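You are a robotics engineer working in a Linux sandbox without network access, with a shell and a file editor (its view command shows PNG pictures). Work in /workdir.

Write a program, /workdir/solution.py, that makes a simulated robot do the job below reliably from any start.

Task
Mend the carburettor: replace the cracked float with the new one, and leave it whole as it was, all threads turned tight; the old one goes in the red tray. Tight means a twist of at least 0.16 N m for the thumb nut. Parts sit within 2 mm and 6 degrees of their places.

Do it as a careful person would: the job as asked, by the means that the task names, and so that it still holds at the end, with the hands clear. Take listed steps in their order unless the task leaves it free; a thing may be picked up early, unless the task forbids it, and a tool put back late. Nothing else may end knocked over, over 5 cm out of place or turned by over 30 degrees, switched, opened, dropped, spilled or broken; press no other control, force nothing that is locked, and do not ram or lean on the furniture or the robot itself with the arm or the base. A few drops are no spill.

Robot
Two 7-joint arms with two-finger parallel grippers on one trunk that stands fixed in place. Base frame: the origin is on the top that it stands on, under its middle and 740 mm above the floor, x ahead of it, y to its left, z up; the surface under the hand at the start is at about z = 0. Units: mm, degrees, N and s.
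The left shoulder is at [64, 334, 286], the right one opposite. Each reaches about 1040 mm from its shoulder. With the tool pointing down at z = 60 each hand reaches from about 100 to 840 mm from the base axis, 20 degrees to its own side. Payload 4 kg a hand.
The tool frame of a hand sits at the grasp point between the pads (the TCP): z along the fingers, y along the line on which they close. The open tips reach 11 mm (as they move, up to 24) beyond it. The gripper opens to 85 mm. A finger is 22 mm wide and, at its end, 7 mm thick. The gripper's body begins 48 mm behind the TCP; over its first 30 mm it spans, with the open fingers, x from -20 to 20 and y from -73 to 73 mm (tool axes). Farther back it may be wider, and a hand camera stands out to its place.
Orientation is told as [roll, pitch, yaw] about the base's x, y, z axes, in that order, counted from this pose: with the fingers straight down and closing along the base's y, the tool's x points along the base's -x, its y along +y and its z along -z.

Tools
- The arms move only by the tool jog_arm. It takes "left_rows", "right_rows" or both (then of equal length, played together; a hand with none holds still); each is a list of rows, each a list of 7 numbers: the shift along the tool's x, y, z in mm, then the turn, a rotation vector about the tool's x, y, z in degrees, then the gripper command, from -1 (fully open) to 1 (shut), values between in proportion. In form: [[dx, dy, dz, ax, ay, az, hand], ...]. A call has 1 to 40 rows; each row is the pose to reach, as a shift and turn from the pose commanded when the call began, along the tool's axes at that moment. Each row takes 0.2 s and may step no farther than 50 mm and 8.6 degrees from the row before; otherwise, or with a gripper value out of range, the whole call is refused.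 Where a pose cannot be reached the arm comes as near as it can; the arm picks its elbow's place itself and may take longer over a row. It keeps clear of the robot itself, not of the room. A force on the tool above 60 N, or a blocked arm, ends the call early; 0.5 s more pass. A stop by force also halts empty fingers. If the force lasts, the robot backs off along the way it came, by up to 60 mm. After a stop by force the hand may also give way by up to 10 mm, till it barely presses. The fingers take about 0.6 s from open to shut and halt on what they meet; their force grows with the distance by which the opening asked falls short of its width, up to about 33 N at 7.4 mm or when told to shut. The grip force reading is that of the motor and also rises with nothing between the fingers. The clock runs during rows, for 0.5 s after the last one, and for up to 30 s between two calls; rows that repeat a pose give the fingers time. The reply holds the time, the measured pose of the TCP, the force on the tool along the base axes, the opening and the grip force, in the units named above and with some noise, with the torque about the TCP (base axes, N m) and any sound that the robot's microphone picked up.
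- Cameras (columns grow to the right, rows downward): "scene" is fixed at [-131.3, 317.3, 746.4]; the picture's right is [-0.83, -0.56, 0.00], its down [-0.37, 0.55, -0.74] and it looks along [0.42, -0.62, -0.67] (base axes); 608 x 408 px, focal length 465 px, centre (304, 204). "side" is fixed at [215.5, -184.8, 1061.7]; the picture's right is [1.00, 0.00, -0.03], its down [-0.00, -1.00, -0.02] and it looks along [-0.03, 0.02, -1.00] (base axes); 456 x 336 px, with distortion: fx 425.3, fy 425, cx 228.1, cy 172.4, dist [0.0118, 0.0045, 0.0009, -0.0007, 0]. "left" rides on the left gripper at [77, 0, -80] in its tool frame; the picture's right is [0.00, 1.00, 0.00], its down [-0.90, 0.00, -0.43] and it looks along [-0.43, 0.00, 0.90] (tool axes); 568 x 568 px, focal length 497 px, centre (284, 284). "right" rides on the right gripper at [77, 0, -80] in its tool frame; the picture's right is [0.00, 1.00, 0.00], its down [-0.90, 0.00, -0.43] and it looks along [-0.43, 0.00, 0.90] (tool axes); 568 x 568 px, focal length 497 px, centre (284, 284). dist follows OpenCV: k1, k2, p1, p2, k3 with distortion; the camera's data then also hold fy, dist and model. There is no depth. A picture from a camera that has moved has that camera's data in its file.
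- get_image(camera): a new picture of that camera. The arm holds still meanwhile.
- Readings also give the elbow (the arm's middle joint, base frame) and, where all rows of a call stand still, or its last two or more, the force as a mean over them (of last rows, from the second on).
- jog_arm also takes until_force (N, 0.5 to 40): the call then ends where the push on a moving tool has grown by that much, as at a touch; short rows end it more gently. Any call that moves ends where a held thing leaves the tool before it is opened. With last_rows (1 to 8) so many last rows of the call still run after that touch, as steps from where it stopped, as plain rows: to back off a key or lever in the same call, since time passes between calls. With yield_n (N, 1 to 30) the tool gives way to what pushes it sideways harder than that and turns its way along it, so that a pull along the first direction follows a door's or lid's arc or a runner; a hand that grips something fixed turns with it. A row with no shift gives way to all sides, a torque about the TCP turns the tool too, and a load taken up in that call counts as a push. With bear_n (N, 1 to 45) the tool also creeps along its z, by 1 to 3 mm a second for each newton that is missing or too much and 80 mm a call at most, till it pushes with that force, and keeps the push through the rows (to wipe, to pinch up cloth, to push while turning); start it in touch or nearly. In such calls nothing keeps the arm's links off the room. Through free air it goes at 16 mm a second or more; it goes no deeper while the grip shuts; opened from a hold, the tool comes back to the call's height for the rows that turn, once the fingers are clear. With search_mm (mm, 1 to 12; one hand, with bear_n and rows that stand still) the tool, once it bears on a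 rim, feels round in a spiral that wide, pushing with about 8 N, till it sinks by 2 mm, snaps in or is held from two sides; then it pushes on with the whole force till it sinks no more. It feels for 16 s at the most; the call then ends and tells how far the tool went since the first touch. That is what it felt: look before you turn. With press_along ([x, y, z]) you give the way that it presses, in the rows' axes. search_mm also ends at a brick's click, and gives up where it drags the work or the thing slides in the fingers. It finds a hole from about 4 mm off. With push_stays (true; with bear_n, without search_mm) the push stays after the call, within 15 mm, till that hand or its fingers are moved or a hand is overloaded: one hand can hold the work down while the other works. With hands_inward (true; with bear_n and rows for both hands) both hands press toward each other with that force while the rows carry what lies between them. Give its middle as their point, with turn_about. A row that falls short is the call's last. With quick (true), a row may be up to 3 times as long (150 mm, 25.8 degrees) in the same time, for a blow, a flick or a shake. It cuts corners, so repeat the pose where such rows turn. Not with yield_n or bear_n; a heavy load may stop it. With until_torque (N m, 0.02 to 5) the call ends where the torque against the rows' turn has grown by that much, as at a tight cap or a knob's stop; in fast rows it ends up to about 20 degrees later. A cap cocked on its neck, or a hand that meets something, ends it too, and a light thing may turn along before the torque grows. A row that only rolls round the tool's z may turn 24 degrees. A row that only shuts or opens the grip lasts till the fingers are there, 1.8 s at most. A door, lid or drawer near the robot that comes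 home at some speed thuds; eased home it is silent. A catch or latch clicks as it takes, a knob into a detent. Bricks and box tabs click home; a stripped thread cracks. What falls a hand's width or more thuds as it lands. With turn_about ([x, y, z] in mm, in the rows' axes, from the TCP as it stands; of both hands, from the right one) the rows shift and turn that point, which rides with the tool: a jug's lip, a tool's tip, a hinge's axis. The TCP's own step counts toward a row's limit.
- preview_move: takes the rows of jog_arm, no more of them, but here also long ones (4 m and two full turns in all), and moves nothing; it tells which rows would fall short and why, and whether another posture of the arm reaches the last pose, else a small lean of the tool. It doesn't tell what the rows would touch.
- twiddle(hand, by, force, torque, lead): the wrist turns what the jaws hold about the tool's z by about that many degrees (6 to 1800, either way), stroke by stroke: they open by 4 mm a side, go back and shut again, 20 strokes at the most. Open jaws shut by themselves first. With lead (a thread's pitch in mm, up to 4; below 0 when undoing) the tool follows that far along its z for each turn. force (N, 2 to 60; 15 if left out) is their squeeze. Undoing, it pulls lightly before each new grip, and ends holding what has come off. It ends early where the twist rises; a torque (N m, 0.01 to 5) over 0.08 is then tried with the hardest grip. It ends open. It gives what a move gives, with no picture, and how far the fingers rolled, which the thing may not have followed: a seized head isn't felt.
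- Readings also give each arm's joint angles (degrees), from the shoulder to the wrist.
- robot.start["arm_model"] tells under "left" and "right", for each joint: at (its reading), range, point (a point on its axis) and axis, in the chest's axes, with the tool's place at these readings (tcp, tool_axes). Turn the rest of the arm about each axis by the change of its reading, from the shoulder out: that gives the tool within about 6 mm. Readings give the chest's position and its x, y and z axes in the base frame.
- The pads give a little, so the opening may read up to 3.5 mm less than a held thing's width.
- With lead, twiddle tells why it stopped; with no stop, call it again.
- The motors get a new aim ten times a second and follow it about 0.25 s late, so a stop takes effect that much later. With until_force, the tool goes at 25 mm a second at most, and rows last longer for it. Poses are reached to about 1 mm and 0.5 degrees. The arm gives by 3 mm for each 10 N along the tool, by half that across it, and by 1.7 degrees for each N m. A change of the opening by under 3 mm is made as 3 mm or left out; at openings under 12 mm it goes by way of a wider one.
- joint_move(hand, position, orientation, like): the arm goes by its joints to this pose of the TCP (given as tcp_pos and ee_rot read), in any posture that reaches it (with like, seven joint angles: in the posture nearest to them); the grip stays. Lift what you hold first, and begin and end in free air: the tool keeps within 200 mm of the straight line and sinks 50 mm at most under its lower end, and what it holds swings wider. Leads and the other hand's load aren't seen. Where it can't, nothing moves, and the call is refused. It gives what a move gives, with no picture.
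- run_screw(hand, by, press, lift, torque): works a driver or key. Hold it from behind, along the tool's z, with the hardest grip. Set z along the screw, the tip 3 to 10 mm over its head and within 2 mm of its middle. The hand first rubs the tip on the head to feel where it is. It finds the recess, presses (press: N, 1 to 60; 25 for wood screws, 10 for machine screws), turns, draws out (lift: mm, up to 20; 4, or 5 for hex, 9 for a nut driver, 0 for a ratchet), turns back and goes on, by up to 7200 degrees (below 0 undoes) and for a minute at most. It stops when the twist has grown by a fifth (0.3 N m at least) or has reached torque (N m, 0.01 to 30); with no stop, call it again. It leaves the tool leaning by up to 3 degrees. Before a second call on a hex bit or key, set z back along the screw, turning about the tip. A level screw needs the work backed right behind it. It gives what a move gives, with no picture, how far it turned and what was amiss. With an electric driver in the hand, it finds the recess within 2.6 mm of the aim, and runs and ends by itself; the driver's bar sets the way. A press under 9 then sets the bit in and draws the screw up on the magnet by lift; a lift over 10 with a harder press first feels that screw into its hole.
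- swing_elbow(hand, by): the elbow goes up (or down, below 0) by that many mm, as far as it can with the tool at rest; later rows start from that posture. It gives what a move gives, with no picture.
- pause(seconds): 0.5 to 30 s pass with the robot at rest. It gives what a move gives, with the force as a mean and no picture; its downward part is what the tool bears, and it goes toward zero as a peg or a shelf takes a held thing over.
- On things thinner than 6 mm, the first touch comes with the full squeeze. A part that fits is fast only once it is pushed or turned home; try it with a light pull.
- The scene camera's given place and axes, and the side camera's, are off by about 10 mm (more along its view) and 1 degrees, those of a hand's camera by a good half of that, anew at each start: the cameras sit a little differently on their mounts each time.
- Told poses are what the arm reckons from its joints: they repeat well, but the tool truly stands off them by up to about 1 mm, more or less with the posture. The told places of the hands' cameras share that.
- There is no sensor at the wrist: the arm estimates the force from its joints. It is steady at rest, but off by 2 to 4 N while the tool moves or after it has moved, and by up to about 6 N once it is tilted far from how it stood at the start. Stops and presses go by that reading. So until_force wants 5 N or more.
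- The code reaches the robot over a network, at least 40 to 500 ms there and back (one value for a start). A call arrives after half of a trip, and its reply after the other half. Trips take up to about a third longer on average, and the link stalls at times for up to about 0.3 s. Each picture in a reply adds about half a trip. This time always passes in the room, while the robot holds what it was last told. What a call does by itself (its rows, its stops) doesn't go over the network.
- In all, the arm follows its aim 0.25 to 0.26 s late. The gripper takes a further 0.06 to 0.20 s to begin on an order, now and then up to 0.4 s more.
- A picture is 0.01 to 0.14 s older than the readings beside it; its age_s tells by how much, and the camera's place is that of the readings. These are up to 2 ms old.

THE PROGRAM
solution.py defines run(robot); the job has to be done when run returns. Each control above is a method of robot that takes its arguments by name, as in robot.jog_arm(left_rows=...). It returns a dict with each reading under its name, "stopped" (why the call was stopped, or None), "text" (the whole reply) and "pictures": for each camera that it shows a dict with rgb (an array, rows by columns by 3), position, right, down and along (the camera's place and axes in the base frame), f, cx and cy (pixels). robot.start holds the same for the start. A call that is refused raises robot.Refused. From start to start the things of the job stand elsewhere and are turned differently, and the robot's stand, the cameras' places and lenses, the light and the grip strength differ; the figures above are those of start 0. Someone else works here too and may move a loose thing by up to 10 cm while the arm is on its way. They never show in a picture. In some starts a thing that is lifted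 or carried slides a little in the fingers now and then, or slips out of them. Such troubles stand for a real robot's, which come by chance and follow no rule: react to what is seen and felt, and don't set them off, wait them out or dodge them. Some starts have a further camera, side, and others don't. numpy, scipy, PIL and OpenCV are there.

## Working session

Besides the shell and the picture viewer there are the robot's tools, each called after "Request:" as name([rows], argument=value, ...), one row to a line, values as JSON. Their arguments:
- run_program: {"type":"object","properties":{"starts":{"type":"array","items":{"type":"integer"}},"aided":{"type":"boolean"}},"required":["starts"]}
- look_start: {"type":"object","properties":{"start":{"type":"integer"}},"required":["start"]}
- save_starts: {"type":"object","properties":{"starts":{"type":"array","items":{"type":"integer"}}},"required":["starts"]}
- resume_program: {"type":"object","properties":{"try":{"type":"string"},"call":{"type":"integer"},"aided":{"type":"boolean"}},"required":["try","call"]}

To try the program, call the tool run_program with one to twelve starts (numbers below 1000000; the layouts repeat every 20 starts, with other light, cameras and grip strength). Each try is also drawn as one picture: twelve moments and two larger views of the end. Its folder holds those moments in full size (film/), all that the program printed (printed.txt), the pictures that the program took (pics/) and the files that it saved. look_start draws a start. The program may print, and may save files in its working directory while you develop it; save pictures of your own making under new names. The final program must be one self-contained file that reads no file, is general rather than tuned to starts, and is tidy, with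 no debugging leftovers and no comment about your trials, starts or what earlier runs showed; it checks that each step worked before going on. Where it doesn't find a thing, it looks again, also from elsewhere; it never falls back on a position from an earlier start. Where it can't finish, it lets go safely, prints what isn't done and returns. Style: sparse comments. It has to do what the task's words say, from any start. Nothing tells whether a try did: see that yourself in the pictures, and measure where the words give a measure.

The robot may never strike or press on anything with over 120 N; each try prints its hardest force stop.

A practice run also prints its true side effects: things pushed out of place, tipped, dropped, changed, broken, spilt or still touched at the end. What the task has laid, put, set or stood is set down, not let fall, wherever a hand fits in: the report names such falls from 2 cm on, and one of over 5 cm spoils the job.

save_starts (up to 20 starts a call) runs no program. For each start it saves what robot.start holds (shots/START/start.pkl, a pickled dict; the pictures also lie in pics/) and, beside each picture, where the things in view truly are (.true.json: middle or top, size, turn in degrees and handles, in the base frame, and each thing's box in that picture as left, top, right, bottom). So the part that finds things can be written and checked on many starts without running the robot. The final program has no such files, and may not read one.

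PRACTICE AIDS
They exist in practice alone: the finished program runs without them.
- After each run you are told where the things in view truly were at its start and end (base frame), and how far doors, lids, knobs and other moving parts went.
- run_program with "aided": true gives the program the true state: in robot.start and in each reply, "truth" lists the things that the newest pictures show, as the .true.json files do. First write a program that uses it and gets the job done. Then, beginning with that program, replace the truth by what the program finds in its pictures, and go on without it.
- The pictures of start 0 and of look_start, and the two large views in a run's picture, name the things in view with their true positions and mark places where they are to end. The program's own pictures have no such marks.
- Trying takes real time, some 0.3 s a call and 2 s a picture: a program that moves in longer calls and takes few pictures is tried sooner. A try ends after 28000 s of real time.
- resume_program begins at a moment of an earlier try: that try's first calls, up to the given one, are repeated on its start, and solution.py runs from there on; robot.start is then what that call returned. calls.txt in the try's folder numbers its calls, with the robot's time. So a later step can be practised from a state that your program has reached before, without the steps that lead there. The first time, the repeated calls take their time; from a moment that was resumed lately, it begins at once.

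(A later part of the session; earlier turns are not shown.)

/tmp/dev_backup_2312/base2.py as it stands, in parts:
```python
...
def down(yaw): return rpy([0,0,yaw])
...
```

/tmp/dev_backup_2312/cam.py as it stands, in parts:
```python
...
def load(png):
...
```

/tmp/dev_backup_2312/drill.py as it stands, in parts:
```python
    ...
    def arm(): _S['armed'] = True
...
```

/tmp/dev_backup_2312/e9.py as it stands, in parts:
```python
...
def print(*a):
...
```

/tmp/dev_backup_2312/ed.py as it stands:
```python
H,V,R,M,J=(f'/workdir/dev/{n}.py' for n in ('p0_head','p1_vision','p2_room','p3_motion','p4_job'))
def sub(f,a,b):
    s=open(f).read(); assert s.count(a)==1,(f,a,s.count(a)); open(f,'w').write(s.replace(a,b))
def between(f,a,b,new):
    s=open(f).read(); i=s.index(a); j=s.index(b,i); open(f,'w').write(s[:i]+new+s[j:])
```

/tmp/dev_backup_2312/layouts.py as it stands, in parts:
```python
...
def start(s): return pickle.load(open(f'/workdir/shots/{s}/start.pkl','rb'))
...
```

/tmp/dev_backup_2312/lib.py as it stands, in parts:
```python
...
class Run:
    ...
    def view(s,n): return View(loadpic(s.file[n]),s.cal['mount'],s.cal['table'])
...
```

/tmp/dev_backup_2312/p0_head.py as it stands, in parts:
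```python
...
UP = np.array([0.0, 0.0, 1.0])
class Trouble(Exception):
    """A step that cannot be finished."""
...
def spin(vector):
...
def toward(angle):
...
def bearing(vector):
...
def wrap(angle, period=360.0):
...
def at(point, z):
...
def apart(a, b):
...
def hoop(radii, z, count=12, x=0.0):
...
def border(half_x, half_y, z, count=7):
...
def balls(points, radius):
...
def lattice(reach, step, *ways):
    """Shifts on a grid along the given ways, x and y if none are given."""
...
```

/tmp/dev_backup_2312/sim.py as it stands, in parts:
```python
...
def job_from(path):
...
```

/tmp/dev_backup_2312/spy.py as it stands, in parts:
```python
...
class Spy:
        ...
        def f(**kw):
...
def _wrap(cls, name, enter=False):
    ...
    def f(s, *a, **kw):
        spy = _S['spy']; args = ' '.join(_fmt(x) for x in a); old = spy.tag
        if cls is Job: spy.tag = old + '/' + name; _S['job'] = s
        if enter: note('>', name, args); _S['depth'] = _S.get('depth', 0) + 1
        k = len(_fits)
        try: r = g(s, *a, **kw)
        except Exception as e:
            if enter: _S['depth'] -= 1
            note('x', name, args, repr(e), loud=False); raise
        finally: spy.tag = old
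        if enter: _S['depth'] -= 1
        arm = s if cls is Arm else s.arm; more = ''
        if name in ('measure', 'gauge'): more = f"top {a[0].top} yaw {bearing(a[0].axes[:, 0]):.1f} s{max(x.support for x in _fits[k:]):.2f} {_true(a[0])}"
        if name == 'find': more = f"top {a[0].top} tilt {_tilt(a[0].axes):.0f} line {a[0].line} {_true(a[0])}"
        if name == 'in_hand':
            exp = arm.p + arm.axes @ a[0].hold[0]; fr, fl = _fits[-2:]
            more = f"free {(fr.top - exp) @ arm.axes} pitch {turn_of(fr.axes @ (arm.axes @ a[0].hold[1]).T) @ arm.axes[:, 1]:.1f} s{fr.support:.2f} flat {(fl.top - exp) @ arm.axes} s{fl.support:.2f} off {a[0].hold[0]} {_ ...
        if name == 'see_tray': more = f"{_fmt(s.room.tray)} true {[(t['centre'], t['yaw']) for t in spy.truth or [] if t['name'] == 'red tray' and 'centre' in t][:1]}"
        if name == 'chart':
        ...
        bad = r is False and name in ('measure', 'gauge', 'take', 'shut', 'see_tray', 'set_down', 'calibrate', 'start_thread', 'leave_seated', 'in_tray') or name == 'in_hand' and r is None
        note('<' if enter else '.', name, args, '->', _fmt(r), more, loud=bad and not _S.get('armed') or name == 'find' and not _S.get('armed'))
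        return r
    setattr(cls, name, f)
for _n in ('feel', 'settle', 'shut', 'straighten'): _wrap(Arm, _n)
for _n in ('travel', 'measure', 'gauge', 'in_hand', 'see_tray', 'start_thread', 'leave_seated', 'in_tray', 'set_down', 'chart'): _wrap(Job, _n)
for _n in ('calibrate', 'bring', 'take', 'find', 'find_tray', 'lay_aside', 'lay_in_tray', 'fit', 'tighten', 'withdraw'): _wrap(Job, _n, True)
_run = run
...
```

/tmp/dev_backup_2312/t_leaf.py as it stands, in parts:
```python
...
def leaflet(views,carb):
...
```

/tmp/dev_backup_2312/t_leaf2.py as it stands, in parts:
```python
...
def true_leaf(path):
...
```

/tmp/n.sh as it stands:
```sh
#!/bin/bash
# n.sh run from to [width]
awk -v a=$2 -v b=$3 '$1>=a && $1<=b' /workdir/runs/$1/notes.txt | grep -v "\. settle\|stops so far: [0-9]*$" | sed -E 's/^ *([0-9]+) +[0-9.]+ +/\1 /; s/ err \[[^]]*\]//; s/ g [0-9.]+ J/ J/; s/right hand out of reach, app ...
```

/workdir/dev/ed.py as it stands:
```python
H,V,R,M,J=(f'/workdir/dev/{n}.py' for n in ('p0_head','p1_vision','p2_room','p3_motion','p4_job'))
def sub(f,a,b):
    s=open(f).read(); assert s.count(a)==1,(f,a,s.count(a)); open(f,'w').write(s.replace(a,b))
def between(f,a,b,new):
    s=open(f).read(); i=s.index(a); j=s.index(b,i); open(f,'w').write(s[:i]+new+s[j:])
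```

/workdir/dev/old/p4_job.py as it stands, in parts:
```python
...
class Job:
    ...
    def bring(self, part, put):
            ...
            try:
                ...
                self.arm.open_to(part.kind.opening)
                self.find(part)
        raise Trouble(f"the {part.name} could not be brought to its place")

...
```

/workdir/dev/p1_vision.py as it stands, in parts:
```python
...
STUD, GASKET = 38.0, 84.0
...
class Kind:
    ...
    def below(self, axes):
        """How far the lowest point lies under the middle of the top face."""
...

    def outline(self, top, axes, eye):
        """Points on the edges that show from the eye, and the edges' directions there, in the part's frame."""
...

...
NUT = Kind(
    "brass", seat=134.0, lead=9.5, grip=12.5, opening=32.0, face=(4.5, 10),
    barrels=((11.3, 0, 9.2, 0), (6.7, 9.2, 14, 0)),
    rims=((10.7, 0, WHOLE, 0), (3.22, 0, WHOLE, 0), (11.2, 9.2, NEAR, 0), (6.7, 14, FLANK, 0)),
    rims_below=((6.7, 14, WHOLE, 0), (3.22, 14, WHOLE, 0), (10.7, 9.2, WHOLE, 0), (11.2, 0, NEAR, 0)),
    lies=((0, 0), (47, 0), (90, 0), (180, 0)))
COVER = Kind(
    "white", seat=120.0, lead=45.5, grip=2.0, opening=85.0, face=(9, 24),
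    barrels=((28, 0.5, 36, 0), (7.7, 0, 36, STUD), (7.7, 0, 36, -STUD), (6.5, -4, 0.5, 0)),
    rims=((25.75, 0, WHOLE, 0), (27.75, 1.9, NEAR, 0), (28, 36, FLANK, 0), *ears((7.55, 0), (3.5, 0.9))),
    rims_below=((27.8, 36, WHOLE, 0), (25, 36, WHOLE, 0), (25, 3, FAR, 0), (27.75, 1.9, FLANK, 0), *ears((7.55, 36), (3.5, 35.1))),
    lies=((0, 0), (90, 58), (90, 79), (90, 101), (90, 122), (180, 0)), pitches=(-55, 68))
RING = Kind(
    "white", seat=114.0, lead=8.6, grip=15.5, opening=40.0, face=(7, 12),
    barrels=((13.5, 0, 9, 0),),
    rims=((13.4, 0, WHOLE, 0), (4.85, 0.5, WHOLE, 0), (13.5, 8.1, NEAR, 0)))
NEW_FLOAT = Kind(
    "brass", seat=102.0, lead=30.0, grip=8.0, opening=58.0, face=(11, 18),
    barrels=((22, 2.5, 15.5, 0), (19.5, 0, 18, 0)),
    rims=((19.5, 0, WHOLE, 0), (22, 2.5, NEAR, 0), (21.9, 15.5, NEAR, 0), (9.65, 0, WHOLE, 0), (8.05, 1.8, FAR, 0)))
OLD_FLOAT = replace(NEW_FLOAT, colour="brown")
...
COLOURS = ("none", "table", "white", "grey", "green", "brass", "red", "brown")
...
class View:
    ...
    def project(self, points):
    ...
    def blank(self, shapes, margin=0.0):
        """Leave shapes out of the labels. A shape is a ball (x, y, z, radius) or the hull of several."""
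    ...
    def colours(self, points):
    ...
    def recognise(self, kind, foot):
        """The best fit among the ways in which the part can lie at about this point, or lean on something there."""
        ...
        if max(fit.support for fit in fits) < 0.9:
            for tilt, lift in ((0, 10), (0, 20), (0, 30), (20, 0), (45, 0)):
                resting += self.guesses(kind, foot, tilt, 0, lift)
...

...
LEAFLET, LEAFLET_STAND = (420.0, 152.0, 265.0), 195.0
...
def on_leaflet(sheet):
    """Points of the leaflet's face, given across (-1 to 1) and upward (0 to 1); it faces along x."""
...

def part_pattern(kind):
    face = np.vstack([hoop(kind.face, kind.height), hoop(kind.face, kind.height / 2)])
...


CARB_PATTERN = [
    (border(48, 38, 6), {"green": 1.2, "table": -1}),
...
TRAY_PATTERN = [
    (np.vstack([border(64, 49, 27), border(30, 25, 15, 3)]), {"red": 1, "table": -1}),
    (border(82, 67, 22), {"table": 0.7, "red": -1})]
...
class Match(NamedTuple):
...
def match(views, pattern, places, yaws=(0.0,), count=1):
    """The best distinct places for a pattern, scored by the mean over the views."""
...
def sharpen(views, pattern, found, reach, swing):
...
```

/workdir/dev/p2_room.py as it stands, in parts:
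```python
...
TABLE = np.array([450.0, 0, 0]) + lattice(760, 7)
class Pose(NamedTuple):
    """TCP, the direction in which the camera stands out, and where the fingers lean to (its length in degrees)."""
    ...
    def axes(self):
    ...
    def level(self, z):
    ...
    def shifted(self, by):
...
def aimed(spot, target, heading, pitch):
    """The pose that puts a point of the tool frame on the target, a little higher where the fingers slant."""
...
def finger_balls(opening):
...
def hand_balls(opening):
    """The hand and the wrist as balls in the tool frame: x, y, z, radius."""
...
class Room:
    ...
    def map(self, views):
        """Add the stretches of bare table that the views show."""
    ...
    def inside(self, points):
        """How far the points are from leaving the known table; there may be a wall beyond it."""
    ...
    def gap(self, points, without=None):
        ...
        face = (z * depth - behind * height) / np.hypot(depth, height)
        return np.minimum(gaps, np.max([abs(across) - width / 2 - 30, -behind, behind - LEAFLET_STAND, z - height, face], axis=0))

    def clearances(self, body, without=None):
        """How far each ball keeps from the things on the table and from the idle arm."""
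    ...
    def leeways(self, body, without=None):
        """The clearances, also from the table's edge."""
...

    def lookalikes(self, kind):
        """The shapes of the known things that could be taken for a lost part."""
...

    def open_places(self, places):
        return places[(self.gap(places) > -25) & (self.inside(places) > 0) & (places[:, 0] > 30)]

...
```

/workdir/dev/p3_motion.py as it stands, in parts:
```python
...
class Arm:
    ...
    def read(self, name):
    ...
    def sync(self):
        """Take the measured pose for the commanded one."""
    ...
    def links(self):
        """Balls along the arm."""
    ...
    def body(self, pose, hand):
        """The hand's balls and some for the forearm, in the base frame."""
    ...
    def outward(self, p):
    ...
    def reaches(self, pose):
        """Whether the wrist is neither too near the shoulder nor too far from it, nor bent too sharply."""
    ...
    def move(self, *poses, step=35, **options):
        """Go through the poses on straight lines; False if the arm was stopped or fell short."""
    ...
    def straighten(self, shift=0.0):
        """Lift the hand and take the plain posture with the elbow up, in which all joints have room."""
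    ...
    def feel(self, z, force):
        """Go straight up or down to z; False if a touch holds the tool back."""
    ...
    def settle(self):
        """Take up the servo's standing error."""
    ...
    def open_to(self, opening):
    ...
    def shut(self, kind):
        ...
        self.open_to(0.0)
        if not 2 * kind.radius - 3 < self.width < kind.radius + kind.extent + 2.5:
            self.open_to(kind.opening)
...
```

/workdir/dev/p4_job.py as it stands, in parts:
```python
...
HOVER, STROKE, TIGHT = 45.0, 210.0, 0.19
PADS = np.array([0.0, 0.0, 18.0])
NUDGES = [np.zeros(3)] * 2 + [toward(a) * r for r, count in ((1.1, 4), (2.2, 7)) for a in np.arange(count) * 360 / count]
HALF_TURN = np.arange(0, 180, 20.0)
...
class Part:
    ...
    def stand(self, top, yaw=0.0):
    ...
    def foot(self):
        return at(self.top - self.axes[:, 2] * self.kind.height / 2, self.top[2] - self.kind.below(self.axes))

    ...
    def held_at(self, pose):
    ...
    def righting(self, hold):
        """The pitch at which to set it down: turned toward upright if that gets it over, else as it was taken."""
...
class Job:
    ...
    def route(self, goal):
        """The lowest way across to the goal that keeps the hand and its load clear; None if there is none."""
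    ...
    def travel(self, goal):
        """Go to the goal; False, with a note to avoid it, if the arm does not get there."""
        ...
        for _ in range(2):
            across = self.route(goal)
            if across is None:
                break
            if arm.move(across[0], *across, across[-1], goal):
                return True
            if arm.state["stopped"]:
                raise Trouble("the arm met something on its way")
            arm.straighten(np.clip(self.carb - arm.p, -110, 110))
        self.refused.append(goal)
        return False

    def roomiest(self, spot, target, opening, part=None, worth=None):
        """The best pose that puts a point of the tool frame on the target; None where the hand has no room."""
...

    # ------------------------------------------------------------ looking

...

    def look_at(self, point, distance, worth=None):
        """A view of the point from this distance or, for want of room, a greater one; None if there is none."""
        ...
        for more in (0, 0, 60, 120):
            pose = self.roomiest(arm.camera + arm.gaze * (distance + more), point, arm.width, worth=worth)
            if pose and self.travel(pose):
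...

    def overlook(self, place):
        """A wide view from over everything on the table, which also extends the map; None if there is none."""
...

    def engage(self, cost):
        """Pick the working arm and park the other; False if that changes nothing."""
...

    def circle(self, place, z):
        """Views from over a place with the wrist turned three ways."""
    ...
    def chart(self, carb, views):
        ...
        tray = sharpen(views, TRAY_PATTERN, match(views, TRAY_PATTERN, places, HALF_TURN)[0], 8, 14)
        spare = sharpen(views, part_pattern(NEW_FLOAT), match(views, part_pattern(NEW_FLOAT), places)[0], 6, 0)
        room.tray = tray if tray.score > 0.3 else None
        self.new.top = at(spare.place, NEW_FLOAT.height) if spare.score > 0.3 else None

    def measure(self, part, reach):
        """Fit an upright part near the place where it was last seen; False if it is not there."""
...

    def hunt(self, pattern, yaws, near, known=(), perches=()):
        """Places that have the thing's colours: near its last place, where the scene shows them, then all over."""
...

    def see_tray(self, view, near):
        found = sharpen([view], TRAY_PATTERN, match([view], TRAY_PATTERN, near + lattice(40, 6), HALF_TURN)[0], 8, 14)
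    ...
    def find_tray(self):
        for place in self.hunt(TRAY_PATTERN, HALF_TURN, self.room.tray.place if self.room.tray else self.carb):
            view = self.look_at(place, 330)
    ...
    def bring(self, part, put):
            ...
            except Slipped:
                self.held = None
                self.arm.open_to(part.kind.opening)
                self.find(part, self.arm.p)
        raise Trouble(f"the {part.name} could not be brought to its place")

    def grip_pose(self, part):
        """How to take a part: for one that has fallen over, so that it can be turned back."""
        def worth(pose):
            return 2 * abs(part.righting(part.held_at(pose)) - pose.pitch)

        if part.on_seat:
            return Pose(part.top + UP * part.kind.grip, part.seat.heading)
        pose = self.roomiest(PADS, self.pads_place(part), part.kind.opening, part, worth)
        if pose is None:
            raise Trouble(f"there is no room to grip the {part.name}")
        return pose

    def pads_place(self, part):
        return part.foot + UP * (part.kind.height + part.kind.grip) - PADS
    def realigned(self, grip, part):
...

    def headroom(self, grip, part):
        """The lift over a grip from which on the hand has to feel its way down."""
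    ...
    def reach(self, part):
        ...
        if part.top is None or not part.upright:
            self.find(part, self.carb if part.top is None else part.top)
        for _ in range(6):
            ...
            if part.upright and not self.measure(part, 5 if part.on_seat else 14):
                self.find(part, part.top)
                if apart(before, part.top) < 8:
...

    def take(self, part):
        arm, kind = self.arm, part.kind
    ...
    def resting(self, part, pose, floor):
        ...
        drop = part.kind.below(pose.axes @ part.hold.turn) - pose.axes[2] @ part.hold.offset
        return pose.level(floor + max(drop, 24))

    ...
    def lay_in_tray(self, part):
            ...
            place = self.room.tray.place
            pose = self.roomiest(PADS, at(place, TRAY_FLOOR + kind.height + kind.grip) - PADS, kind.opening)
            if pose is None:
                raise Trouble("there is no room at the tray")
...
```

```bash
cd /workdir && cat > /tmp/e3.py <<'EOF'
exec(open('/workdir/dev/ed.py').read())
sub(R,'abs(across) - width / 2 - 30','abs(across) - width / 2 - 15')
between(R,'    def lookalikes(self, kind):','    def open_places','''    def clutter(self):
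        """The shapes of the leaflet and the robot, whose colours could be taken for a lost part's."""
        sheet = on_leaflet(itertools.product(np.linspace(-1, 1, 8), np.linspace(0.03, 1, 6)))
        sheet = np.vstack([sheet, sheet[::6] * [0, 1, 0] - [LEAFLET_STAND, 0, 0]])
        bases = [balls(np.linspace(base + 30 * UP, base + 450 * UP, 9), 62) for base in self.bases]
        return [balls(self.leaflet.place + sheet @ spin(UP * self.leaflet.yaw).T, 6), *bases, *self.idle_arm]

    def twins(self, kind):
        """The shapes of the known parts that have this kind's colour."""
        return [balls(part.top + part.kind.shell @ part.axes.T, 2.5) for part in self.parts
                if part.top is not None and part.kind.colour == kind.colour and (part.kind is NUT or not part.on_seat)]

''')
EOF
python /tmp/e3.py; cat > dev/t_cand.py <<'EOF'
exec(open('/workdir/dev/t_leaf2.py').read().split("if __name__")[0])
import re
TN={'first nut':('thumb nut',NUT),'second nut':('thumb nut',NUT),'cover':('float chamber cover',COVER),'baffle ring':('baffle ring',RING),'cracked float':('cracked float',OLD_FLOAT),'new float':('new float',NEW_FLOAT)}
def dataset():
    D=[]
    for path in sorted(glob.glob('runs/02[34]_*')):
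        R=Run(path); L=R.D['log']; J=job_from(path); J.room.leaflet=true_leaf(path); lines=open(path+'/notes.txt').read().split('\n'); finds=[]
        for l in lines:
            m=re.search(r'^ *(\d+) .*> find (.*?) \[',l)
            if m: finds.append([int(m[1]),m[2],None])
            m=re.search(r'^ *(\d+) .*[<x] find (.*?) \[',l)
            if m: finds[-1][2]=int(m[1])
        for a,name,b in finds:
            tn,kind=TN[name]; k=0
            for n in range(a+1,b+1):
                e=L[n-1]
                if e['call']!='get_image' or e['kw']['camera']=='scene' or n not in R.file: continue
                v=R.view(n)
                if v.eye[2]<360 or not (n<len(L) and e['out'].get('truth')): continue
                T=[t for t in e['out']['truth'] if 'centre' in t]
                ts=[t for t in T if t['name']==tn and v.inside(v.project(np.array(t['centre'],float)),15)]
                k+=1
                if k>3: break
                D.append((path,n,name,ts,T))
    pickle.dump(D,open('/tmp/cand.pkl','wb')); return D
def evaluate(patterns,part):
    D=pickle.load(open('/tmp/cand.pkl','rb'))[part::2]; res=[]; last=None
    for path,n,name,ts,T in D:
        if path!=last: R=Run(path); J=job_from(path); J.room.leaflet=true_leaf(path); last=path
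        tn,kind=TN[name]; v=R.view(n); arm=J.arm
        arm.state=[e['out'] for e in R.D['log'][:n] if e['call']=='jog_arm'][-1]; arm.sync(); v.blank(arm.body(arm.pose,finger_balls(arm.width)))
        v.blank(J.room.clutter())
        same=[t for t in T if t['name'] in [a for a,k in TN.values() if k.colour==kind.colour] and t['name']!=tn and t['centre'][2]<60]
        kk={a:k for a,k in TN.values()}
        v.blank([np.array([*t['centre'],kk[t['name']].extent+3]) for t in same])
        for q in J.room.parts: q.top=None
        c=v.eye-v.axes[2]*v.eye[2]/v.axes[2][2]; places=J.room.open_places(c+lattice(270,3.5)); row=[]
        for pat in patterns:
            found=pat(v,kind,places); 
            tr=[max([m.score for m in found if apart(m.place,t['centre'])<10+kind.extent*.6],default=-1) for t in ts if t['centre'][2]<50 and apart(t['centre'],c)<250]
            fa=[m.score for m in found if all(apart(m.place,t['centre'])>15+kind.extent for t in ts)]
            row.append((tr,fa))
        res.append((path[-2:],n,name,[t['tilt'] for t in ts if t['centre'][2]<50 and apart(t['centre'],c)<250],row))
    return res
EOF
cat > /tmp/t8.py <<'EOF'
exec(open('/workdir/dev/t_cand.py').read())
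def old(v,kind,places): return match([v],part_pattern(kind),places,(0.,),5)
def mk(kind,lying):
    w={kind.colour:1,'grey':.6*(kind.colour=='white')}
    face=np.vstack([hoop(kind.face, kind.height), hoop(kind.face, kind.height / 2)])
    if lying: face=np.array([[x*kind.height*.3,y*kind.radius*.7,kind.radius] for x in (-1,0,1) for y in np.linspace(-1,1,5)])
    sur={**{k:-x for k,x in w.items()},'table':.3,'green':.3,'red':.3}
    return [(face,w),(hoop([kind.radius + 4 + kind.height / 2], kind.height / 2, 20),sur)]
def new(v,kind,places): return match([v],mk(kind,0),places,(0.,),5)
def both(v,kind,places): return new(v,kind,places)+match([v],mk(kind,1),places,(0,45,90,135),5)
if sys.argv[1]=='d': print(len(dataset()))
else: pickle.dump(evaluate([old,new,both],int(sys.argv[1])),open(f'/tmp/ev{sys.argv[1]}.pkl','wb'))
EOF
python /tmp/t8.py d; (python /tmp/t8.py 0 & python /tmp/t8.py 1; wait); cat > /tmp/t9.py <<'EOF'
import pickle,numpy as np
E=pickle.load(open('/tmp/ev0.pkl','rb'))+pickle.load(open('/tmp/ev1.pkl','rb'))
for nm in ('nut','ring','cover','cracked','new'):
    for i in range(len(E[0][4])):
        tr=[(s,t,e[0],e[1]) for e in E if nm in e[2] for s,t in zip(e[4][i][0],e[3])]; fa=[max(e[4][i][1],default=0) for e in E if nm in e[2]]
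        print(nm,i,len(tr),'true pct',np.round(np.percentile([x[0] for x in tr],[5,10,25,50]),2),'false max pct',np.round(np.percentile(fa,[50,75,90,100]),2),'worst',[(round(a,2),int(b),c,d) for a,b,c,d in sorted(tr)[:4]])
EOF
python /tmp/t9.py
```

```text
279
nut 0 111 true pct [-1.    0.34  0.77  0.9 ] false max pct [0.11 0.4  0.8  0.94] worst [(-1, 0, '64', 198), (-1, 0, '64', 202), (-1, 0, '64', 206), (-1, 0, '76', 224)]
nut 1 111 true pct [-1.    0.62  1.1   1.21] false max pct [0.61 0.72 0.94 1.19] worst [(-1, 0, '64', 198), (-1, 0, '64', 202), (-1, 0, '64', 206), (-1, 0, '67', 487)]
nut 2 111 true pct [-1.   0.8  1.3  1.3] false max pct [0.79 0.95 1.04 1.25] worst [(-1, 0, '64', 198), (-1, 0, '64', 202), (-1, 0, '64', 206), (-1, 0, '67', 487)]
ring 0 38 true pct [0.27 0.46 0.64 0.93] false max pct [0.58 0.69 0.79 0.91] worst [(0.24, 90, '71', 266), (0.25, 90, '76', 441), (0.27, 90, '76', 390), (0.3, 90, '76', 416)]
ring 1 38 true pct [0.73 0.88 1.04 1.24] false max pct [0.72 0.88 0.95 1.06] worst [(0.72, 90, '71', 266), (0.72, 90, '76', 441), (0.74, 90, '76', 390), (0.76, 90, '76', 416)]
ring 2 38 true pct [1.23 1.23 1.24 1.28] false max pct [0.97 1.1  1.14 1.25] worst [(1.1, 90, '71', 266), (1.22, 0, '60', 411), (1.23, 0, '72', 386), (1.23, 0, '84', 296)]
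cover 0 71 true pct [0.76 0.79 0.84 0.89] false max pct [0.26 0.47 0.65 1.  ] worst [(0.01, 180, '72', 246), (0.17, 0, '63', 256), (0.55, 90, '69', 636), (0.76, 174, '81', 681)]
cover 1 71 true pct [1.01 1.07 1.12 1.18] false max pct [0.66 0.77 0.84 1.22] worst [(-1, 180, '72', 246), (0.42, 0, '63', 256), (0.84, 90, '69', 636), (1.0, 174, '81', 681)]
cover 2 71 true pct [1.12 1.16 1.21 1.3 ] false max pct [0.81 0.95 1.03 1.25] worst [(-1, 180, '72', 246), (0.42, 0, '63', 256), (1.04, 90, '69', 636), (1.12, 174, '81', 678)]
cracked 0 14 true pct [0.89 0.92 0.94 0.98] false max pct [0.04 0.18 0.48 0.51] worst [(0.85, 0, '71', 403), (0.92, 0, '65', 303), (0.93, 180, '62', 302), (0.94, 0, '65', 310)]
cracked 1 14 true pct [1.18 1.19 1.2  1.23] false max pct [0.42 0.78 0.81 0.83] worst [(1.15, 0, '71', 403), (1.19, 0, '76', 303), (1.19, 0, '65', 317), (1.2, 0, '65', 303)]
cracked 2 14 true pct [1.18 1.2  1.22 1.24] false max pct [0.5  0.79 0.81 0.83] worst [(1.17, 0, '71', 403), (1.19, 0, '65', 317), (1.2, 0, '65', 303), (1.21, 0, '65', 310)]
new 0 14 true pct [0.36 0.58 0.89 1.  ] false max pct [0.09 0.11 0.82 0.84] worst [(0.18, 0, '74', 329), (0.46, 90, '68', 364), (0.85, 90, '68', 341), (0.86, 90, '68', 347)]
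new 1 14 true pct [0.22 0.97 1.2  1.3 ] false max pct [0.36 0.44 0.93 0.98] worst [(-1, 0, '74', 329), (0.88, 90, '68', 364), (1.16, 90, '68', 347), (1.17, 90, '68', 341)]
new 2 14 true pct [1.05 1.3  1.3  1.3 ] false max pct [0.54 0.68 0.93 0.98] worst [(0.58, 0, '74', 329), (1.3, 0, '60', 364), (1.3, 0, '61', 350), (1.3, 0, '69', 532)]
```

```bash
cd /workdir && cat > /tmp/e4.py <<'EOF'
exec(open('/workdir/dev/ed.py').read())
between(V,'def part_pattern(kind):','CARB_PATTERN = [','''def part_patterns(kind):
    """The patterns of a part that lies flat and of one on its edge, each with the turns to try."""
    own = {colour: worth for colour, worth in kind.worth.items() if worth > 0}
    ground = {**dict.fromkeys(("table", "green", "red"), 0.3), **{colour: -worth for colour, worth in own.items()}}
    around = (hoop([kind.radius + 4 + kind.height / 2], kind.height / 2, 20), ground)
    flat = np.vstack([hoop(kind.face, kind.height), hoop(kind.face, kind.height / 2)])
    on_edge = border(0.3 * kind.height, 0.7 * kind.radius, kind.radius, 5)
    return [([(flat, own), around], (0.0,)), ([(on_edge, own), around], (0.0, 45.0, 90.0, 135.0))]


''')
sub(V,'((0, 10), (0, 20), (0, 30), (20, 0), (45, 0))','((0, 10), (0, 20), (0, 30), (20, 0), (42, 0), (62, 0))')
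sub(V,'''    def outline(self, top, axes, eye):''','''    def middle(self, top, axes):
        return top - axes[:, 2] * self.height / 2

    def outline(self, top, axes, eye):''')
sub(J,'''        return at(self.top - self.axes[:, 2] * self.kind.height / 2, self.top[2] - self.kind.below(self.axes))''',
'''        return at(self.kind.middle(self.top, self.axes), self.top[2] - self.kind.below(self.axes))''')
sub(J,'''        spare = sharpen(views, part_pattern(NEW_FLOAT), match(views, part_pattern(NEW_FLOAT), places)[0], 6, 0)
''','''        flat = part_patterns(NEW_FLOAT)[0][0]
        spare = sharpen(views, flat, match(views, flat, places)[0], 6, 0)
''')
sub(J,'if spare.score > 0.3 else None','if spare.score > 0.5 else None')
between(J,'    def hunt(self','    def see_tray','''    def hunt(self, patterns, near, known=(), perches=()):
        """Places that have the thing's colours: near its last place, where the scene shows them, then all over."""
        left, place, tried = self.room.open_places(TABLE), at(near, 0), []
        left = left[np.linalg.norm(left - at(self.arm.shoulder, 0), axis=1) < 950]
        for _ in range(18):
            view, distance = self.overlook(place), np.linalg.norm(left - place, axis=1)
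            unseen, found, fresh = distance > 70, [], []
            if view:
                unseen &= (distance > 260) | (view.colours(left) != COLOURS.index("table"))
                view.blank(known)
                for pattern, yaws in patterns:
                    found += match([view], pattern, self.room.open_places(place + lattice(270, 3.5)), yaws, 4)
                    found += [match([view], pattern, at(self.carb, z) + lattice(48, 2), yaws)[0] for z in perches]
            for spot, _, score in sorted(found, key=lambda m: -m.score):
                if score > 0.62 and sum(np.linalg.norm(spot - other) < 14 for other in tried + fresh) < 2:
                    tried.append(spot)
                    fresh.append(spot)
                    yield spot
            left, scene = left[unseen], self.scene()
            if not len(left):
                return
            scene.blank(known, 8)
            hint = max((match([scene], pattern, left, yaws)[0] for pattern, yaws in patterns), key=lambda m: m.score)
            place = hint.place if hint.score > 0.8 else min(left, key=partial(apart, near))

    def identify(self, kind, place):
        """The part at this place, if it is plain in one view or alike in views from two sides; else None."""
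        likely, headings = [], []
        for _ in range(3):
            view = self.look_at(place + UP * kind.height / 2, max(220, 9 * kind.extent),
                                lambda q: -40 * sum(abs(wrap(q.heading - other)) < 70 for other in headings))
            if view is None:
                break
            headings.append(self.arm.pose.heading)
            view.blank(self.room.twins(kind))
            fit = view.recognise(kind, place)
            alike = [other for other in likely if np.linalg.norm(kind.middle(*fit[:2]) - kind.middle(*other[:2])) < 8]
            if fit.support > 0.8 or fit.support > 0.5 and alike:
                return max([fit, *alike], key=lambda f: f.support)
            if fit.support > 0.5:
                likely.append(fit)
            elif fit.support < 0.35 and not likely:
                break
        return None

    def find(self, part):
        """Search for a part, however it lies, on the table, in the tray or on the carburettor."""
        last, part.top = [] if part.top is None else [part.foot], None
        perches = [GASKET] + [other.top[2] for other in (self.old, self.new, self.cover) if other.top is not None and other.on_seat]
        known = self.room.clutter() + self.room.twins(part.kind)
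        for place in itertools.chain(last, self.hunt(part_patterns(part.kind), last[0] if last else self.arm.p, known, perches)):
            fit = self.identify(part.kind, place)
            if fit:
                part.top, part.axes = fit.top, fit.axes
                return
        raise Trouble(f"the {part.name} is not to be found")

''')
sub(J,'self.hunt(TRAY_PATTERN, HALF_TURN, self','self.hunt([(TRAY_PATTERN, HALF_TURN)], self')
s=open(J).read()
s=s.replace('self.find(part, self.arm.p)','self.find(part)').replace('self.find(part, self.carb if part.top is None else part.top)','self.find(part)').replace('self.find(part, part.top)','self.find(part)')
open(J,'w').write(s)
sub(J,'''                self.held = None
                self.arm.open_to(part.kind.opening)
''','''                self.held, part.top = None, None
                self.arm.open_to(part.kind.opening)
''')
# travel
between(J,'''            across = self.route(goal)
''','''        self.refused.append(goal)''','''            across = self.route(goal)
            if across and arm.move(across[0], *across, across[-1], goal):
                if np.linalg.norm(arm.p - goal.p) > 3:
                    arm.settle()
                return True
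            if across and arm.state["stopped"]:
                raise Trouble("the arm met something on its way")
            if "other arm" in arm.state["text"]:
                self.park(50)
            arm.straighten(np.clip(self.carb - arm.p, -110, 110))
''')
between(J,'    def engage(self, cost):','    def circle(','''    def park(self, swing):
        """Hold the idle hand up near its shoulder, swung outward by this angle."""
        idle, = (arm for arm in self.arms if arm is not self.arm)
        rest = at(idle.shoulder + toward(np.sign(idle.shoulder[1]) * swing) * 270, 430)
        idle.move(idle.pose.level(max(idle.p[2], 350)), Pose(rest, idle.outward(rest) + np.clip(idle.twist(idle.pose), -140, 140)))
        self.room.idle_arm = np.vstack([idle.links(), idle.body(idle.pose, hand_balls(85))])

    def engage(self, cost):
        """Pick the working arm and park the other; False if that changes nothing."""
        arm = min(self.arms, key=cost)
        if arm is self.arm:
            return False
        self.arm = arm
        self.park(5)
        arm.straighten()
        return True

''')
between(J,'    def roomiest(self','    # ------------------------------------------------------------ looking','''    def roomiest(self, spot, target, hand, worth=None, part=None, line=None, needed=3):
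        """The best pose that puts a point of the tool frame on the target; None where the hand has no room."""
        arm, out, (low, high) = self.arm, self.arm.outward(target), (part.kind if part else NUT).pitches
        twists = range(-150, 151, 15) if line is None else wrap(line - out + np.array([0, 180]))
        best, best_rate = None, -np.inf
        for twist, pitch in itertools.product(twists, sorted({low, high, *range(-40, high, 5)}, key=abs)):
            pose = aimed(spot, target, out + twist, pitch)
            rate = -0.02 * abs(twist) - 0.3 * abs(pitch) - 0.3 * max(-pitch, 0) - 18 * bool(pitch) + (worth(pose) if worth else 0)
            if rate + 25 > best_rate and abs(twist) < 165 and arm.reaches(pose) and arm.reaches(pose.shifted(UP * HOVER)):
                gaps = self.room.leeways(arm.body(pose, hand), part)
                rate += min(gaps.min(), 25) + 10 * np.minimum(gaps - 4, 0).sum() - 1000 * sum(map(pose.resembles, self.refused))
                if gaps.min() > needed and rate > best_rate:
                    best, best_rate = pose, rate
        return best

''')
sub(J,'point, arm.width, worth=worth)','point, hand_balls(arm.width), worth)')
sub(J,'- PADS, kind.opening)\n            if pose is None','- PADS, hand_balls(kind.opening))\n            if pose is None')
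between(J,'    def grip_pose(self, part):','    def pads_place','''    def grip_pose(self, part):
        """How to take a part, so that it can be turned back if it has fallen over; None if there is no room."""
        def worth(pose):
            return 2 * abs(part.righting(part.held_at(pose)) - pose.pitch)

        if part.on_seat:
            return Pose(part.top + UP * part.kind.grip, part.seat.heading)
        hand = np.vstack([hand_balls(part.kind.opening), finger_balls(2 * part.kind.radius)])
        return self.roomiest(PADS, self.pads_place(part), hand, worth, part, part.line, -10)

''')
between(J,'    def headroom(self','    def take(self','''    def headroom(self, pose, part):
        """The lift over a pose at a part from which on the hand has to feel its way down."""
        hand, lifts = hand_balls(self.arm.opening), UP * np.arange(HOVER, 150, 15)[:, None]
        clear = (lift for lift in lifts if self.room.clearances(self.arm.body(pose.shifted(lift), hand), part).min() > 0)
        return lifts[0] if part.on_seat else next(clear, lifts[0])

    def drag(self, part):
        """Draw a part out of a tight corner, pressing lightly on it with the shut fingertips."""
        arm, room, foot = self.arm, self.room, part.foot
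        way = max(hoop([45], 0, 24), key=lambda way: room.leeways(balls(np.linspace(foot + way / 4, foot + way, 4), 0), part).sum())
        crest = at(foot, 2 * part.kind.middle(part.top, part.axes)[2] - foot[2])
        arm.open_to(0.0)
        pose = self.roomiest(TIPS, crest, hand_balls(0), part=part, needed=min(-5, room.gap(crest[None], part)[0] - 20))
        if pose:
            hover = self.headroom(pose, part)
            if self.travel(pose.shifted(hover)):
                arm.feel(foot[2] + TIPS[2] + 1, 6)
                if arm.p[2] < pose.p[2] + 12:
                    arm.move(arm.pose.shifted(way), step=4, until_force=20)
                arm.move(arm.pose.level(pose.p[2] + hover[2]))
            self.refused.append(pose)
        arm.open_to(part.kind.opening)
        self.find(part)

    def descend(self, grip, part):
        """Bring the open fingers down round a part, looking again on the way; False if they do not get there."""
        arm, hover = self.arm, self.headroom(grip, part)
        if not self.travel(grip.shifted(hover)) or part.upright and not self.measure(part, 5 if part.on_seat else 14):
            return False
        grip = self.realigned(grip, part)
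        arm.move(grip.shifted(hover))
        if not arm.feel(grip.p[2], 10):
            arm.move(grip.shifted(hover))
            return False
        if part.upright and abs(grip.pitch) < 1 and self.measure(part, 4):
            arm.move(self.realigned(grip, part))
        arm.settle()
        return True

    def reach(self, part):
        arm, misses = self.arm, 0
        if arm.opening != part.kind.opening:
            if apart(arm.p, self.carb) < 70:
                arm.move(arm.pose.level(max(arm.pose.p[2], 170)))
            arm.open_to(part.kind.opening)
        if part.top is None or not part.upright:
            self.find(part)
        for _ in range(10):
            grip, before = self.grip_pose(part), part.foot
            if grip is None or misses >= 2 and not part.on_seat:
                self.drag(part)
                misses = 0
            elif self.descend(grip, part):
                return
            else:
                self.find(part)
                if apart(before, part.foot) < 8:
                    self.refused.append(grip)
                    misses += 1
        raise Trouble(f"the fingers do not get round the {part.name}")

''')
sub(J,'PADS = np.array([0.0, 0.0, 18.0])','PADS, TIPS = 18 * UP, 24 * UP')
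sub(J,'floor + max(drop, 24)','floor + max(drop, TIPS[2])')
sub(M,'kind.radius + kind.extent + 2.5','kind.radius + kind.extent + 1.2')
sub('/workdir/dev/spy.py',"'find', 'find_tray',","'find', 'drag', 'find_tray',")
sub('/workdir/dev/spy.py',"name == 'find' and not _S.get('armed'))","name in ('find', 'drag') and not _S.get('armed'))")
EOF
python /tmp/e4.py && cat > dev/resume.py <<'EOF'

_C = _pickle.load(open('/workdir/dev/ctx.pkl', 'rb'))
_init = Job.__init__
def _resume_init(job, robot):
    real = robot.start; robot.start = _C['start']; _init(job, robot); robot.start = real; c = _C['cal']; _S['job'] = job
    for a in job.arms: a.state = real; a.sync(); a.opening = 85.0 if a.side != c['side'] else _C['opening']
    job.arm = [a for a in job.arms if a.side == c['side']][0]; idle = [a for a in job.arms if a is not job.arm][0]; room = job.room
    job.mount, job.table, job.scene_shift = c['mount'], c['table'], c['shift']; _S['cal'] = c
    room.idle_arm = np.vstack([idle.links(), idle.body(idle.pose, hand_balls(85))])
    room.leaflet = Match(*_C['leaflet']); room.bare = c['bare']; room.edges = ConvexHull(np.vstack([room.bare, room.stand])[:, :2]).equations
    g = globals(); keep = g['match'], g['sharpen']; g['match'] = lambda *a, **k: [Match(np.zeros(3), 0, 0)]; g['sharpen'] = lambda *a, **k: Match(np.zeros(3), 0, 0)
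    Job._chart(job, Match(*c['carb']), []); g['match'], g['sharpen'] = keep
    room.tray = Match(*_C['tray']); job.new.seat = job.old.seat
    for p in room.parts:
        p.seat_yaw = bearing(p.axes[:, 0])
        if p.name in _C['parts']: t = _C['parts'][p.name]; p.stand(at(t['centre'], t['centre'][2] + p.kind.height / 2), t['yaw'])
        if p.name == _C['lost']: p.top = None
Job.__init__ = _resume_init
def _steps(job):
    part = [p for p in job.room.parts if p.name == _C['lost']][0]
    yield 'bring', partial(job.bring, part, job.lay_in_tray if part is job.old else job.lay_aside)
    while not part.upright: yield 'again', partial(job.bring, part, job.lay_aside)
Job.steps = lambda job: list(itertools.islice(_steps(job), 1))
EOF
sed -i "s/^for _n in ('feel', 'settle'/Job._chart = Job.chart\nfor _n in ('feel', 'settle'/" dev/spy.py
cat > dev/prep.py <<'EOF'
# prep.py run call part-name : context for resume.py
exec(open('/workdir/dev/t_leaf2.py').read().split("if __name__")[0])
path,n,lost='runs/'+sys.argv[1],int(sys.argv[2]),sys.argv[3]; R=Run(path); L=R.D['log']; k=int(path.split('start')[-1])
while L[n-1]['call']!='jog_arm': n-=1
parts={}; tray=None
for T in [R.D['start']['truth']]+[e['out'].get('truth') or [] for e in L[:n+3]]:
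    T=[t for t in T if 'centre' in t]; nuts=[t for t in T if t['name']=='thumb nut']
    if len(nuts)==2: parts['first nut'],parts['second nut']=nuts
    for t in T:
        if t['name']=='red tray': tray=(at(t['centre'],0),t['yaw'],1)
        if t['name'] in ('baffle ring','new float','cracked float'): parts[t['name']]=t
        if t['name']=='float chamber cover': parts['cover']=t
st=start(k%20); st={**st,'pictures':{a:{x:y for x,y in b.items() if x!='rgb'} for a,b in st['pictures'].items()}}
pickle.dump(dict(start=st,cal=R.cal,leaflet=tuple(true_leaf(path)),tray=tray,parts=parts,lost=lost,opening=1.0),open('/workdir/dev/ctx.pkl','wb'))
print('resume at',n,{a:(b['centre'],b['tilt']) for a,b in parts.items()}); print(open(path+'/calls.txt').read().split('\n')[n-1][:100])
os.system('./build.sh spy.py resume.py')
EOF
python dev/prep.py 024_start79 408 "baffle ring"
```

```text
1535 solution.py
resume at 407 {'first nut': ([530.0, -105.0, 7.0], 0), 'second nut': ([426.0, 44.0, 7.0], 0), 'new float': ([550.0, 20.0, 93.0], 0), 'cover': ([425.0, -121.0, 20.0], 0), 'baffle ring': ([576.0, -37.0, 14.0], 90), 'cracked float': ([705.0, -49.0, 13.0], 0)}
407 742.5 s jog_arm
```

Request:
resume_program(try="runs/024_start79", call=407, aided=true)

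```text
start 79: the program ran to its end; ended at 798 s after 23 calls; force stops 0; side effects: none; picture: runs/025_start79/film.png
truly, at the start (base frame, mm): new float middle [378.0, -20.0, 9.0], turned 159.0 degrees; float chamber cover middle [550.0, 20.0, 104.0], turned 0.0 degrees; thumb nut middle [512.0, 20.0, 127.0], turned 0.0 degrees; thumb nut middle [588.0, 20.0, 127.0], turned 0.0 degrees; red tray top [702.0, -48.0, 4.0], turned -2.0 degrees; leaflet middle [452.0, 224.0, 133.0], turned -14.0 degrees; red tray middle [702.0, -48.0, 14.0], turned -2.0 degrees
truly, at the end (base frame, mm): new float middle [550.0, 20.0, 93.0], turned 105.0 degrees; baffle ring middle [304.0, -16.0, 14.0], turned 5.0 degrees; float chamber cover middle [425.0, -121.0, 20.0], turned 29.0 degrees; thumb nut middle [530.0, -105.0, 7.0], turned 35.0 degrees; thumb nut middle [426.0, 44.0, 7.0], turned 57.0 degrees; cracked float middle [705.0, -49.0, 13.0], turned 79.0 degrees; red tray top [702.0, -48.0, 4.0], turned -2.0 degrees; leaflet middle [452.0, 224.0, 133.0], turned -14.0 degrees
10 759.8 < find baffle ring -> None top [575.7 -32.2 13.5] tilt 90 line 89.47084774814212 true [576.0, -37.0, 14.0] yaw -3.0 tilt 90
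The float is replaced and both nuts are tight.
calls 23 t 797.8 cpu 2
```

```bash
cd /workdir && /tmp/n.sh 025_start79 0 100 170
```

```text
0 > bring baffle ring f
0 > take baffle ring
1 > find baffle ring
2 . travel P[632.7 -204.6 308.9] h-82 l0 p0 -> True at [633.3 -204.6 309.3] tw -95 w 40.0 F [0.2 -1.1 -0.4] J [20 41 21 47 -13 94 -87]
5 . travel P[588.7 -37.5 123.8] h-15 l0 p0 -> True at [588.1 -37.6 123.8] tw -44 w 40.0 F [-0.8 -1.7 -0.7] J [33 49 8 65 -7 66 -39]
7 . recognise [571.8 -33.7 0. ] F[576.2 -32.4 13.5] t90 s0.76
8 . travel P[572.5 -51. 123.8] h-90 l0 p0 -> True at [572.2 -51.5 123.7] tw -118 w 40.0 F [0.6 -1. -1.4] J [42 48 26 72 -21 65 -104]
10 . recognise [571.8 -33.7 0. ] F[575.7 -32.2 13.5] t90 s0.88
10 < find baffle ring -> None top [575.7 -32.2 13.5] tilt 90 line 89.47084774814212 true [576.0, -37.0, 14.0] yaw -3.0 tilt 90
12 . travel P[575.5 -49.5 101.2] h89 l45 p45 -> True at [574.8 -50.1 100.9] tw 61 w 40.0 F [0. -1.3 -1.4] J [-20 61 -50 90 -5 34 86]
15 . feel 26.2 10 -> True at [574.6 -50.1 25.9] tw 61 w 40.0 F [-0.6 -1.1 -0.3] J [-20 69 -48 90 -2 28 90]
17 . shut kind -> True at [575.8 -49.5 26.3] tw 61 w 27.1 F [-0.6 -0.9 -1.2] J [-19 69 -48 90 -2 28 90]
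17 < take baffle ring -> True 
17 > lay_aside baffle ring
18 . travel P[306.6 -27.6 71.3] h97 l45 p45 -> True at [307.7 -28. 73.4] tw 46 w 27.1 F [-0.8 -1.3 -1.2] J [-20 58 -55 135 2 -4 81]
20 . feel 20.3 6 -> False at [307.9 -27.7 26.3] tw 46 w 27.1 F [-0.1 -0.6 -0.9] J [-18 65 -49 135 6 -11 83]
22 . set_down baffle ring P[306.6 -27.6 26.3] h97 l45 p45 0.0 -> True 
22 < lay_aside baffle ring -> True 
22 < bring baffle ring f -> None 
22 > withdraw 
23 < withdraw -> None 
```

```bash
cd /workdir && python dev/prep.py 024_start81 673 cover
```

```text
1535 solution.py
resume at 673 {'first nut': ([320.0, -31.0, 7.0], 0), 'second nut': ([440.0, -151.0, 7.0], 0), 'new float': ([320.0, -149.0, 93.0], 0), 'cover': ([243.0, -128.0, 21.0], 174), 'baffle ring': ([320.0, -150.0, 110.0], 0), 'cracked float': ([400.0, -440.0, 13.0], 0)}
673 1477.8 s jog_arm
```

Request:
resume_program(try="runs/024_start81", call=673, aided=true)

```text
start 81: the program ran to its end; ended at 1599 s after 44 calls; force stops 0; side effects: none; picture: runs/026_start81/film.png
truly, at the start (base frame, mm): new float middle [221.0, 7.0, 9.0], turned -51.0 degrees; float chamber cover middle [320.0, -150.0, 104.0], turned -90.0 degrees; thumb nut middle [320.0, -112.0, 127.0], turned -90.0 degrees; thumb nut middle [320.0, -188.0, 127.0], turned -90.0 degrees; red tray top [402.0, -443.0, 4.0], turned -82.0 degrees; red tray middle [402.0, -443.0, 14.0], turned -82.0 degrees; leaflet middle [650.0, -196.0, 133.0], turned -74.0 degrees
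truly, at the end (base frame, mm): new float middle [320.0, -149.0, 93.0], turned -24.0 degrees; baffle ring middle [320.0, -150.0, 110.0], turned -89.0 degrees; float chamber cover middle [184.0, -76.0, 20.0], turned 64.0 degrees; thumb nut middle [320.0, -31.0, 7.0], turned -29.0 degrees; thumb nut middle [440.0, -151.0, 7.0], turned 1.0 degrees; cracked float middle [400.0, -440.0, 13.0], turned 176.0 degrees; red tray top [402.0, -443.0, 4.0], turned -82.0 degrees
10 1497.6 < find cover -> None top [ 245.4 -126.7 6.6] tilt 173 line -156.18187495551385 true [243.0, -128.0, 21.0] yaw 24.0 tilt 174
33 1569.7 < find cover -> None top [ 210.9 -118.6 4. ] tilt 180 line -154.4713137334231 true [211.0, -120.0, 20.0] yaw 26.0 tilt 180
33 1569.7 < drag cover -> None
The float is replaced and both nuts are tight.
calls 44 t 1599.2 cpu 23
```

```bash
cd /workdir && /tmp/n.sh 026_start81 0 100 170 | grep -v "travel.*True"
```

```text
0 > bring cover f
0 > take cover
1 > find cover
7 . recognise [227.4 -128.3 0. ] F[244.7 -125.4 6.7] t173 s0.72
10 . recognise [227.4 -128.3 0. ] F[245.4 -126.7 6.6] t173 s0.74
10 < find cover -> None top [245.4 -126.7 6.6] tilt 173 line -156.18187495551385 true [243.0, -128.0, 21.0] yaw 24.0 tilt 174
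10 > drag cover
15 . feel 26.3 6 -> False at [244.1 -128. 33.8] tw 120 w 0.0 F [0.3 -1.4 1.9] J [35 31 -17 138 36 15 83]
18 > find cover
21 . recognise [243.3 -127.2 1.3] F[204.7 -109.1 29.3] t90 s0.36
24 . recognise [243.3 -127.2 1.3] F[215.9 -136.4 43.5] t91 s0.36
27 . recognise [243.3 -127.2 1.3] F[210.9 -116.2 56. ] t8 s0.46
33 . recognise [201.3 -127.2 0. ] F[210.9 -118.6 4. ] t180 s0.82
33 < find cover -> None top [210.9 -118.6 4. ] tilt 180 line -154.4713137334231 true [211.0, -120.0, 20.0] yaw 26.0 tilt 180
33 < drag cover -> None 
36 . feel 38.8 10 -> True at [213.3 -118.3 38.6] tw -29 w 85.2 F [0.5 -0.4 0.7] J [40 31 -16 136 17 20 -44]
38 . shut kind -> True at [212.2 -118. 38.7] tw -29 w 55.6 F [0.6 -0.6 0. ] J [40 31 -15 136 17 19 -44]
38 < take cover -> True 
38 > lay_aside cover
41 . feel 32.5 6 -> False at [184.4 -74.1 38.6] tw 0 w 55.6 F [-0.3 -0.3 0.3] J [46 34 -24 131 30 26 -31]
43 . set_down cover P[185.7 -73.6 38.5] h64 l5 p-5 0.0 -> True 
43 < lay_aside cover -> True 
43 < bring cover f -> None 
43 > withdraw 
44 < withdraw -> None 
```

```bash
cd /workdir && cat > /tmp/e5.py <<'EOF'
exec(open('/workdir/dev/ed.py').read())
sub(J,'''            alike = [other for other in likely if np.linalg.norm(kind.middle(*fit[:2]) - kind.middle(*other[:2])) < 8]
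            if fit.support > 0.8 or fit.support > 0.5 and alike:
                return max([fit, *alike], key=lambda f: f.support)
            if fit.support > 0.5:
''','''            alike = [other for other in likely if kind.alike(fit, other)]
            if fit.support > 0.8 or fit.support > 0.52 and alike:
                return max([fit, *alike], key=lambda f: f.support)
            if fit.support > 0.52:
''')
sub(V,'''    def outline(self, top, axes, eye):''','''    def alike(self, a, b):
        shift = self.middle(a.top, a.axes) - self.middle(b.top, b.axes)
        return np.linalg.norm(shift) < 8 and abs(a.axes[:, 2] @ b.axes[:, 2]) > 0.9

    def outline(self, top, axes, eye):''')
sub(J,'''            self.refused.append(pose)
        arm.open_to(part.kind.opening)
''','''                part.top = None
            self.refused.append(pose)
        arm.open_to(part.kind.opening)
''')
EOF
python /tmp/e5.py; python dev/prep.py 024_start79 408 "baffle ring"; cat >> solution.py <<'EOF'
def _steps(job):
    yield 'f', partial(job.find, job.ring)
    for p in (job.ring, job.ring, job.cover, job.nuts[0], job.old): yield 'd', partial(job.drag, p)
Job.steps = _steps
EOF
```

```text
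1540 solution.py
resume at 407 {'first nut': ([530.0, -105.0, 7.0], 0), 'second nut': ([426.0, 44.0, 7.0], 0), 'new float': ([550.0, 20.0, 93.0], 0), 'cover': ([425.0, -121.0, 20.0], 0), 'baffle ring': ([576.0, -37.0, 14.0], 90), 'cracked float': ([705.0, -49.0, 13.0], 0)}
407 742.5 s jog_arm
```

Request:
resume_program(try="runs/024_start79", call=407, aided=true)

```text
start 79: the program ran to its end; ended at 935 s after 81 calls; force stops 0; side effects: none; picture: runs/027_start79/film.png
truly, at the start (base frame, mm): new float middle [378.0, -20.0, 9.0], turned 159.0 degrees; float chamber cover middle [550.0, 20.0, 104.0], turned 0.0 degrees; thumb nut middle [512.0, 20.0, 127.0], turned 0.0 degrees; thumb nut middle [588.0, 20.0, 127.0], turned 0.0 degrees; red tray top [702.0, -48.0, 4.0], turned -2.0 degrees; leaflet middle [452.0, 224.0, 133.0], turned -14.0 degrees; red tray middle [702.0, -48.0, 14.0], turned -2.0 degrees
truly, at the end (base frame, mm): new float middle [550.0, 20.0, 93.0], turned 105.0 degrees; baffle ring middle [571.0, -55.0, 5.0], turned 24.0 degrees; float chamber cover middle [425.0, -121.0, 20.0], turned 29.0 degrees; thumb nut middle [462.0, -155.0, 7.0], turned 29.0 degrees; thumb nut middle [426.0, 44.0, 7.0], turned 57.0 degrees; cracked float middle [675.0, -40.0, 13.0], turned 79.0 degrees; red tray top [702.0, -48.0, 4.0], turned -2.0 degrees; red tray middle [702.0, -48.0, 14.0], turned -2.0 degrees; leaflet middle [452.0, 224.0, 133.0], turned -14.0 degrees
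9 760.6 < find baffle ring -> None top [575.7 -41.3 13.5] tilt 91 line -91.90709812673168 true [576.0, -37.0, 14.0] yaw -3.0 tilt 90
25 801.3 < find baffle ring -> None top [570.1 -53.5 9. ] tilt 0 line None true [570.0, -54.0, 5.0] yaw 24.0 tilt 0
25 801.3 < drag baffle ring -> None
39 837.5 < find baffle ring -> None top [570.5 -54.6 9. ] tilt 0 line None true [571.0, -55.0, 5.0] yaw 24.0 tilt 0
39 837.5 < drag baffle ring -> None
52 863.0 < find cover -> None top [ 425. -122.4 36. ] tilt 0 line 29.702592089596497 true [425.0, -121.0, 20.0] yaw 29.0 tilt 0
52 863.0 < drag cover -> None
64 892.1 < find first nut -> None top [ 462.7 -154.3 14. ] tilt 0 line None true [462.0, -155.0, 7.0] yaw 29.0 tilt 0
64 892.1 < drag first nut -> None
The float is replaced and both nuts are tight.
calls 81 t 934.7 cpu 9
```

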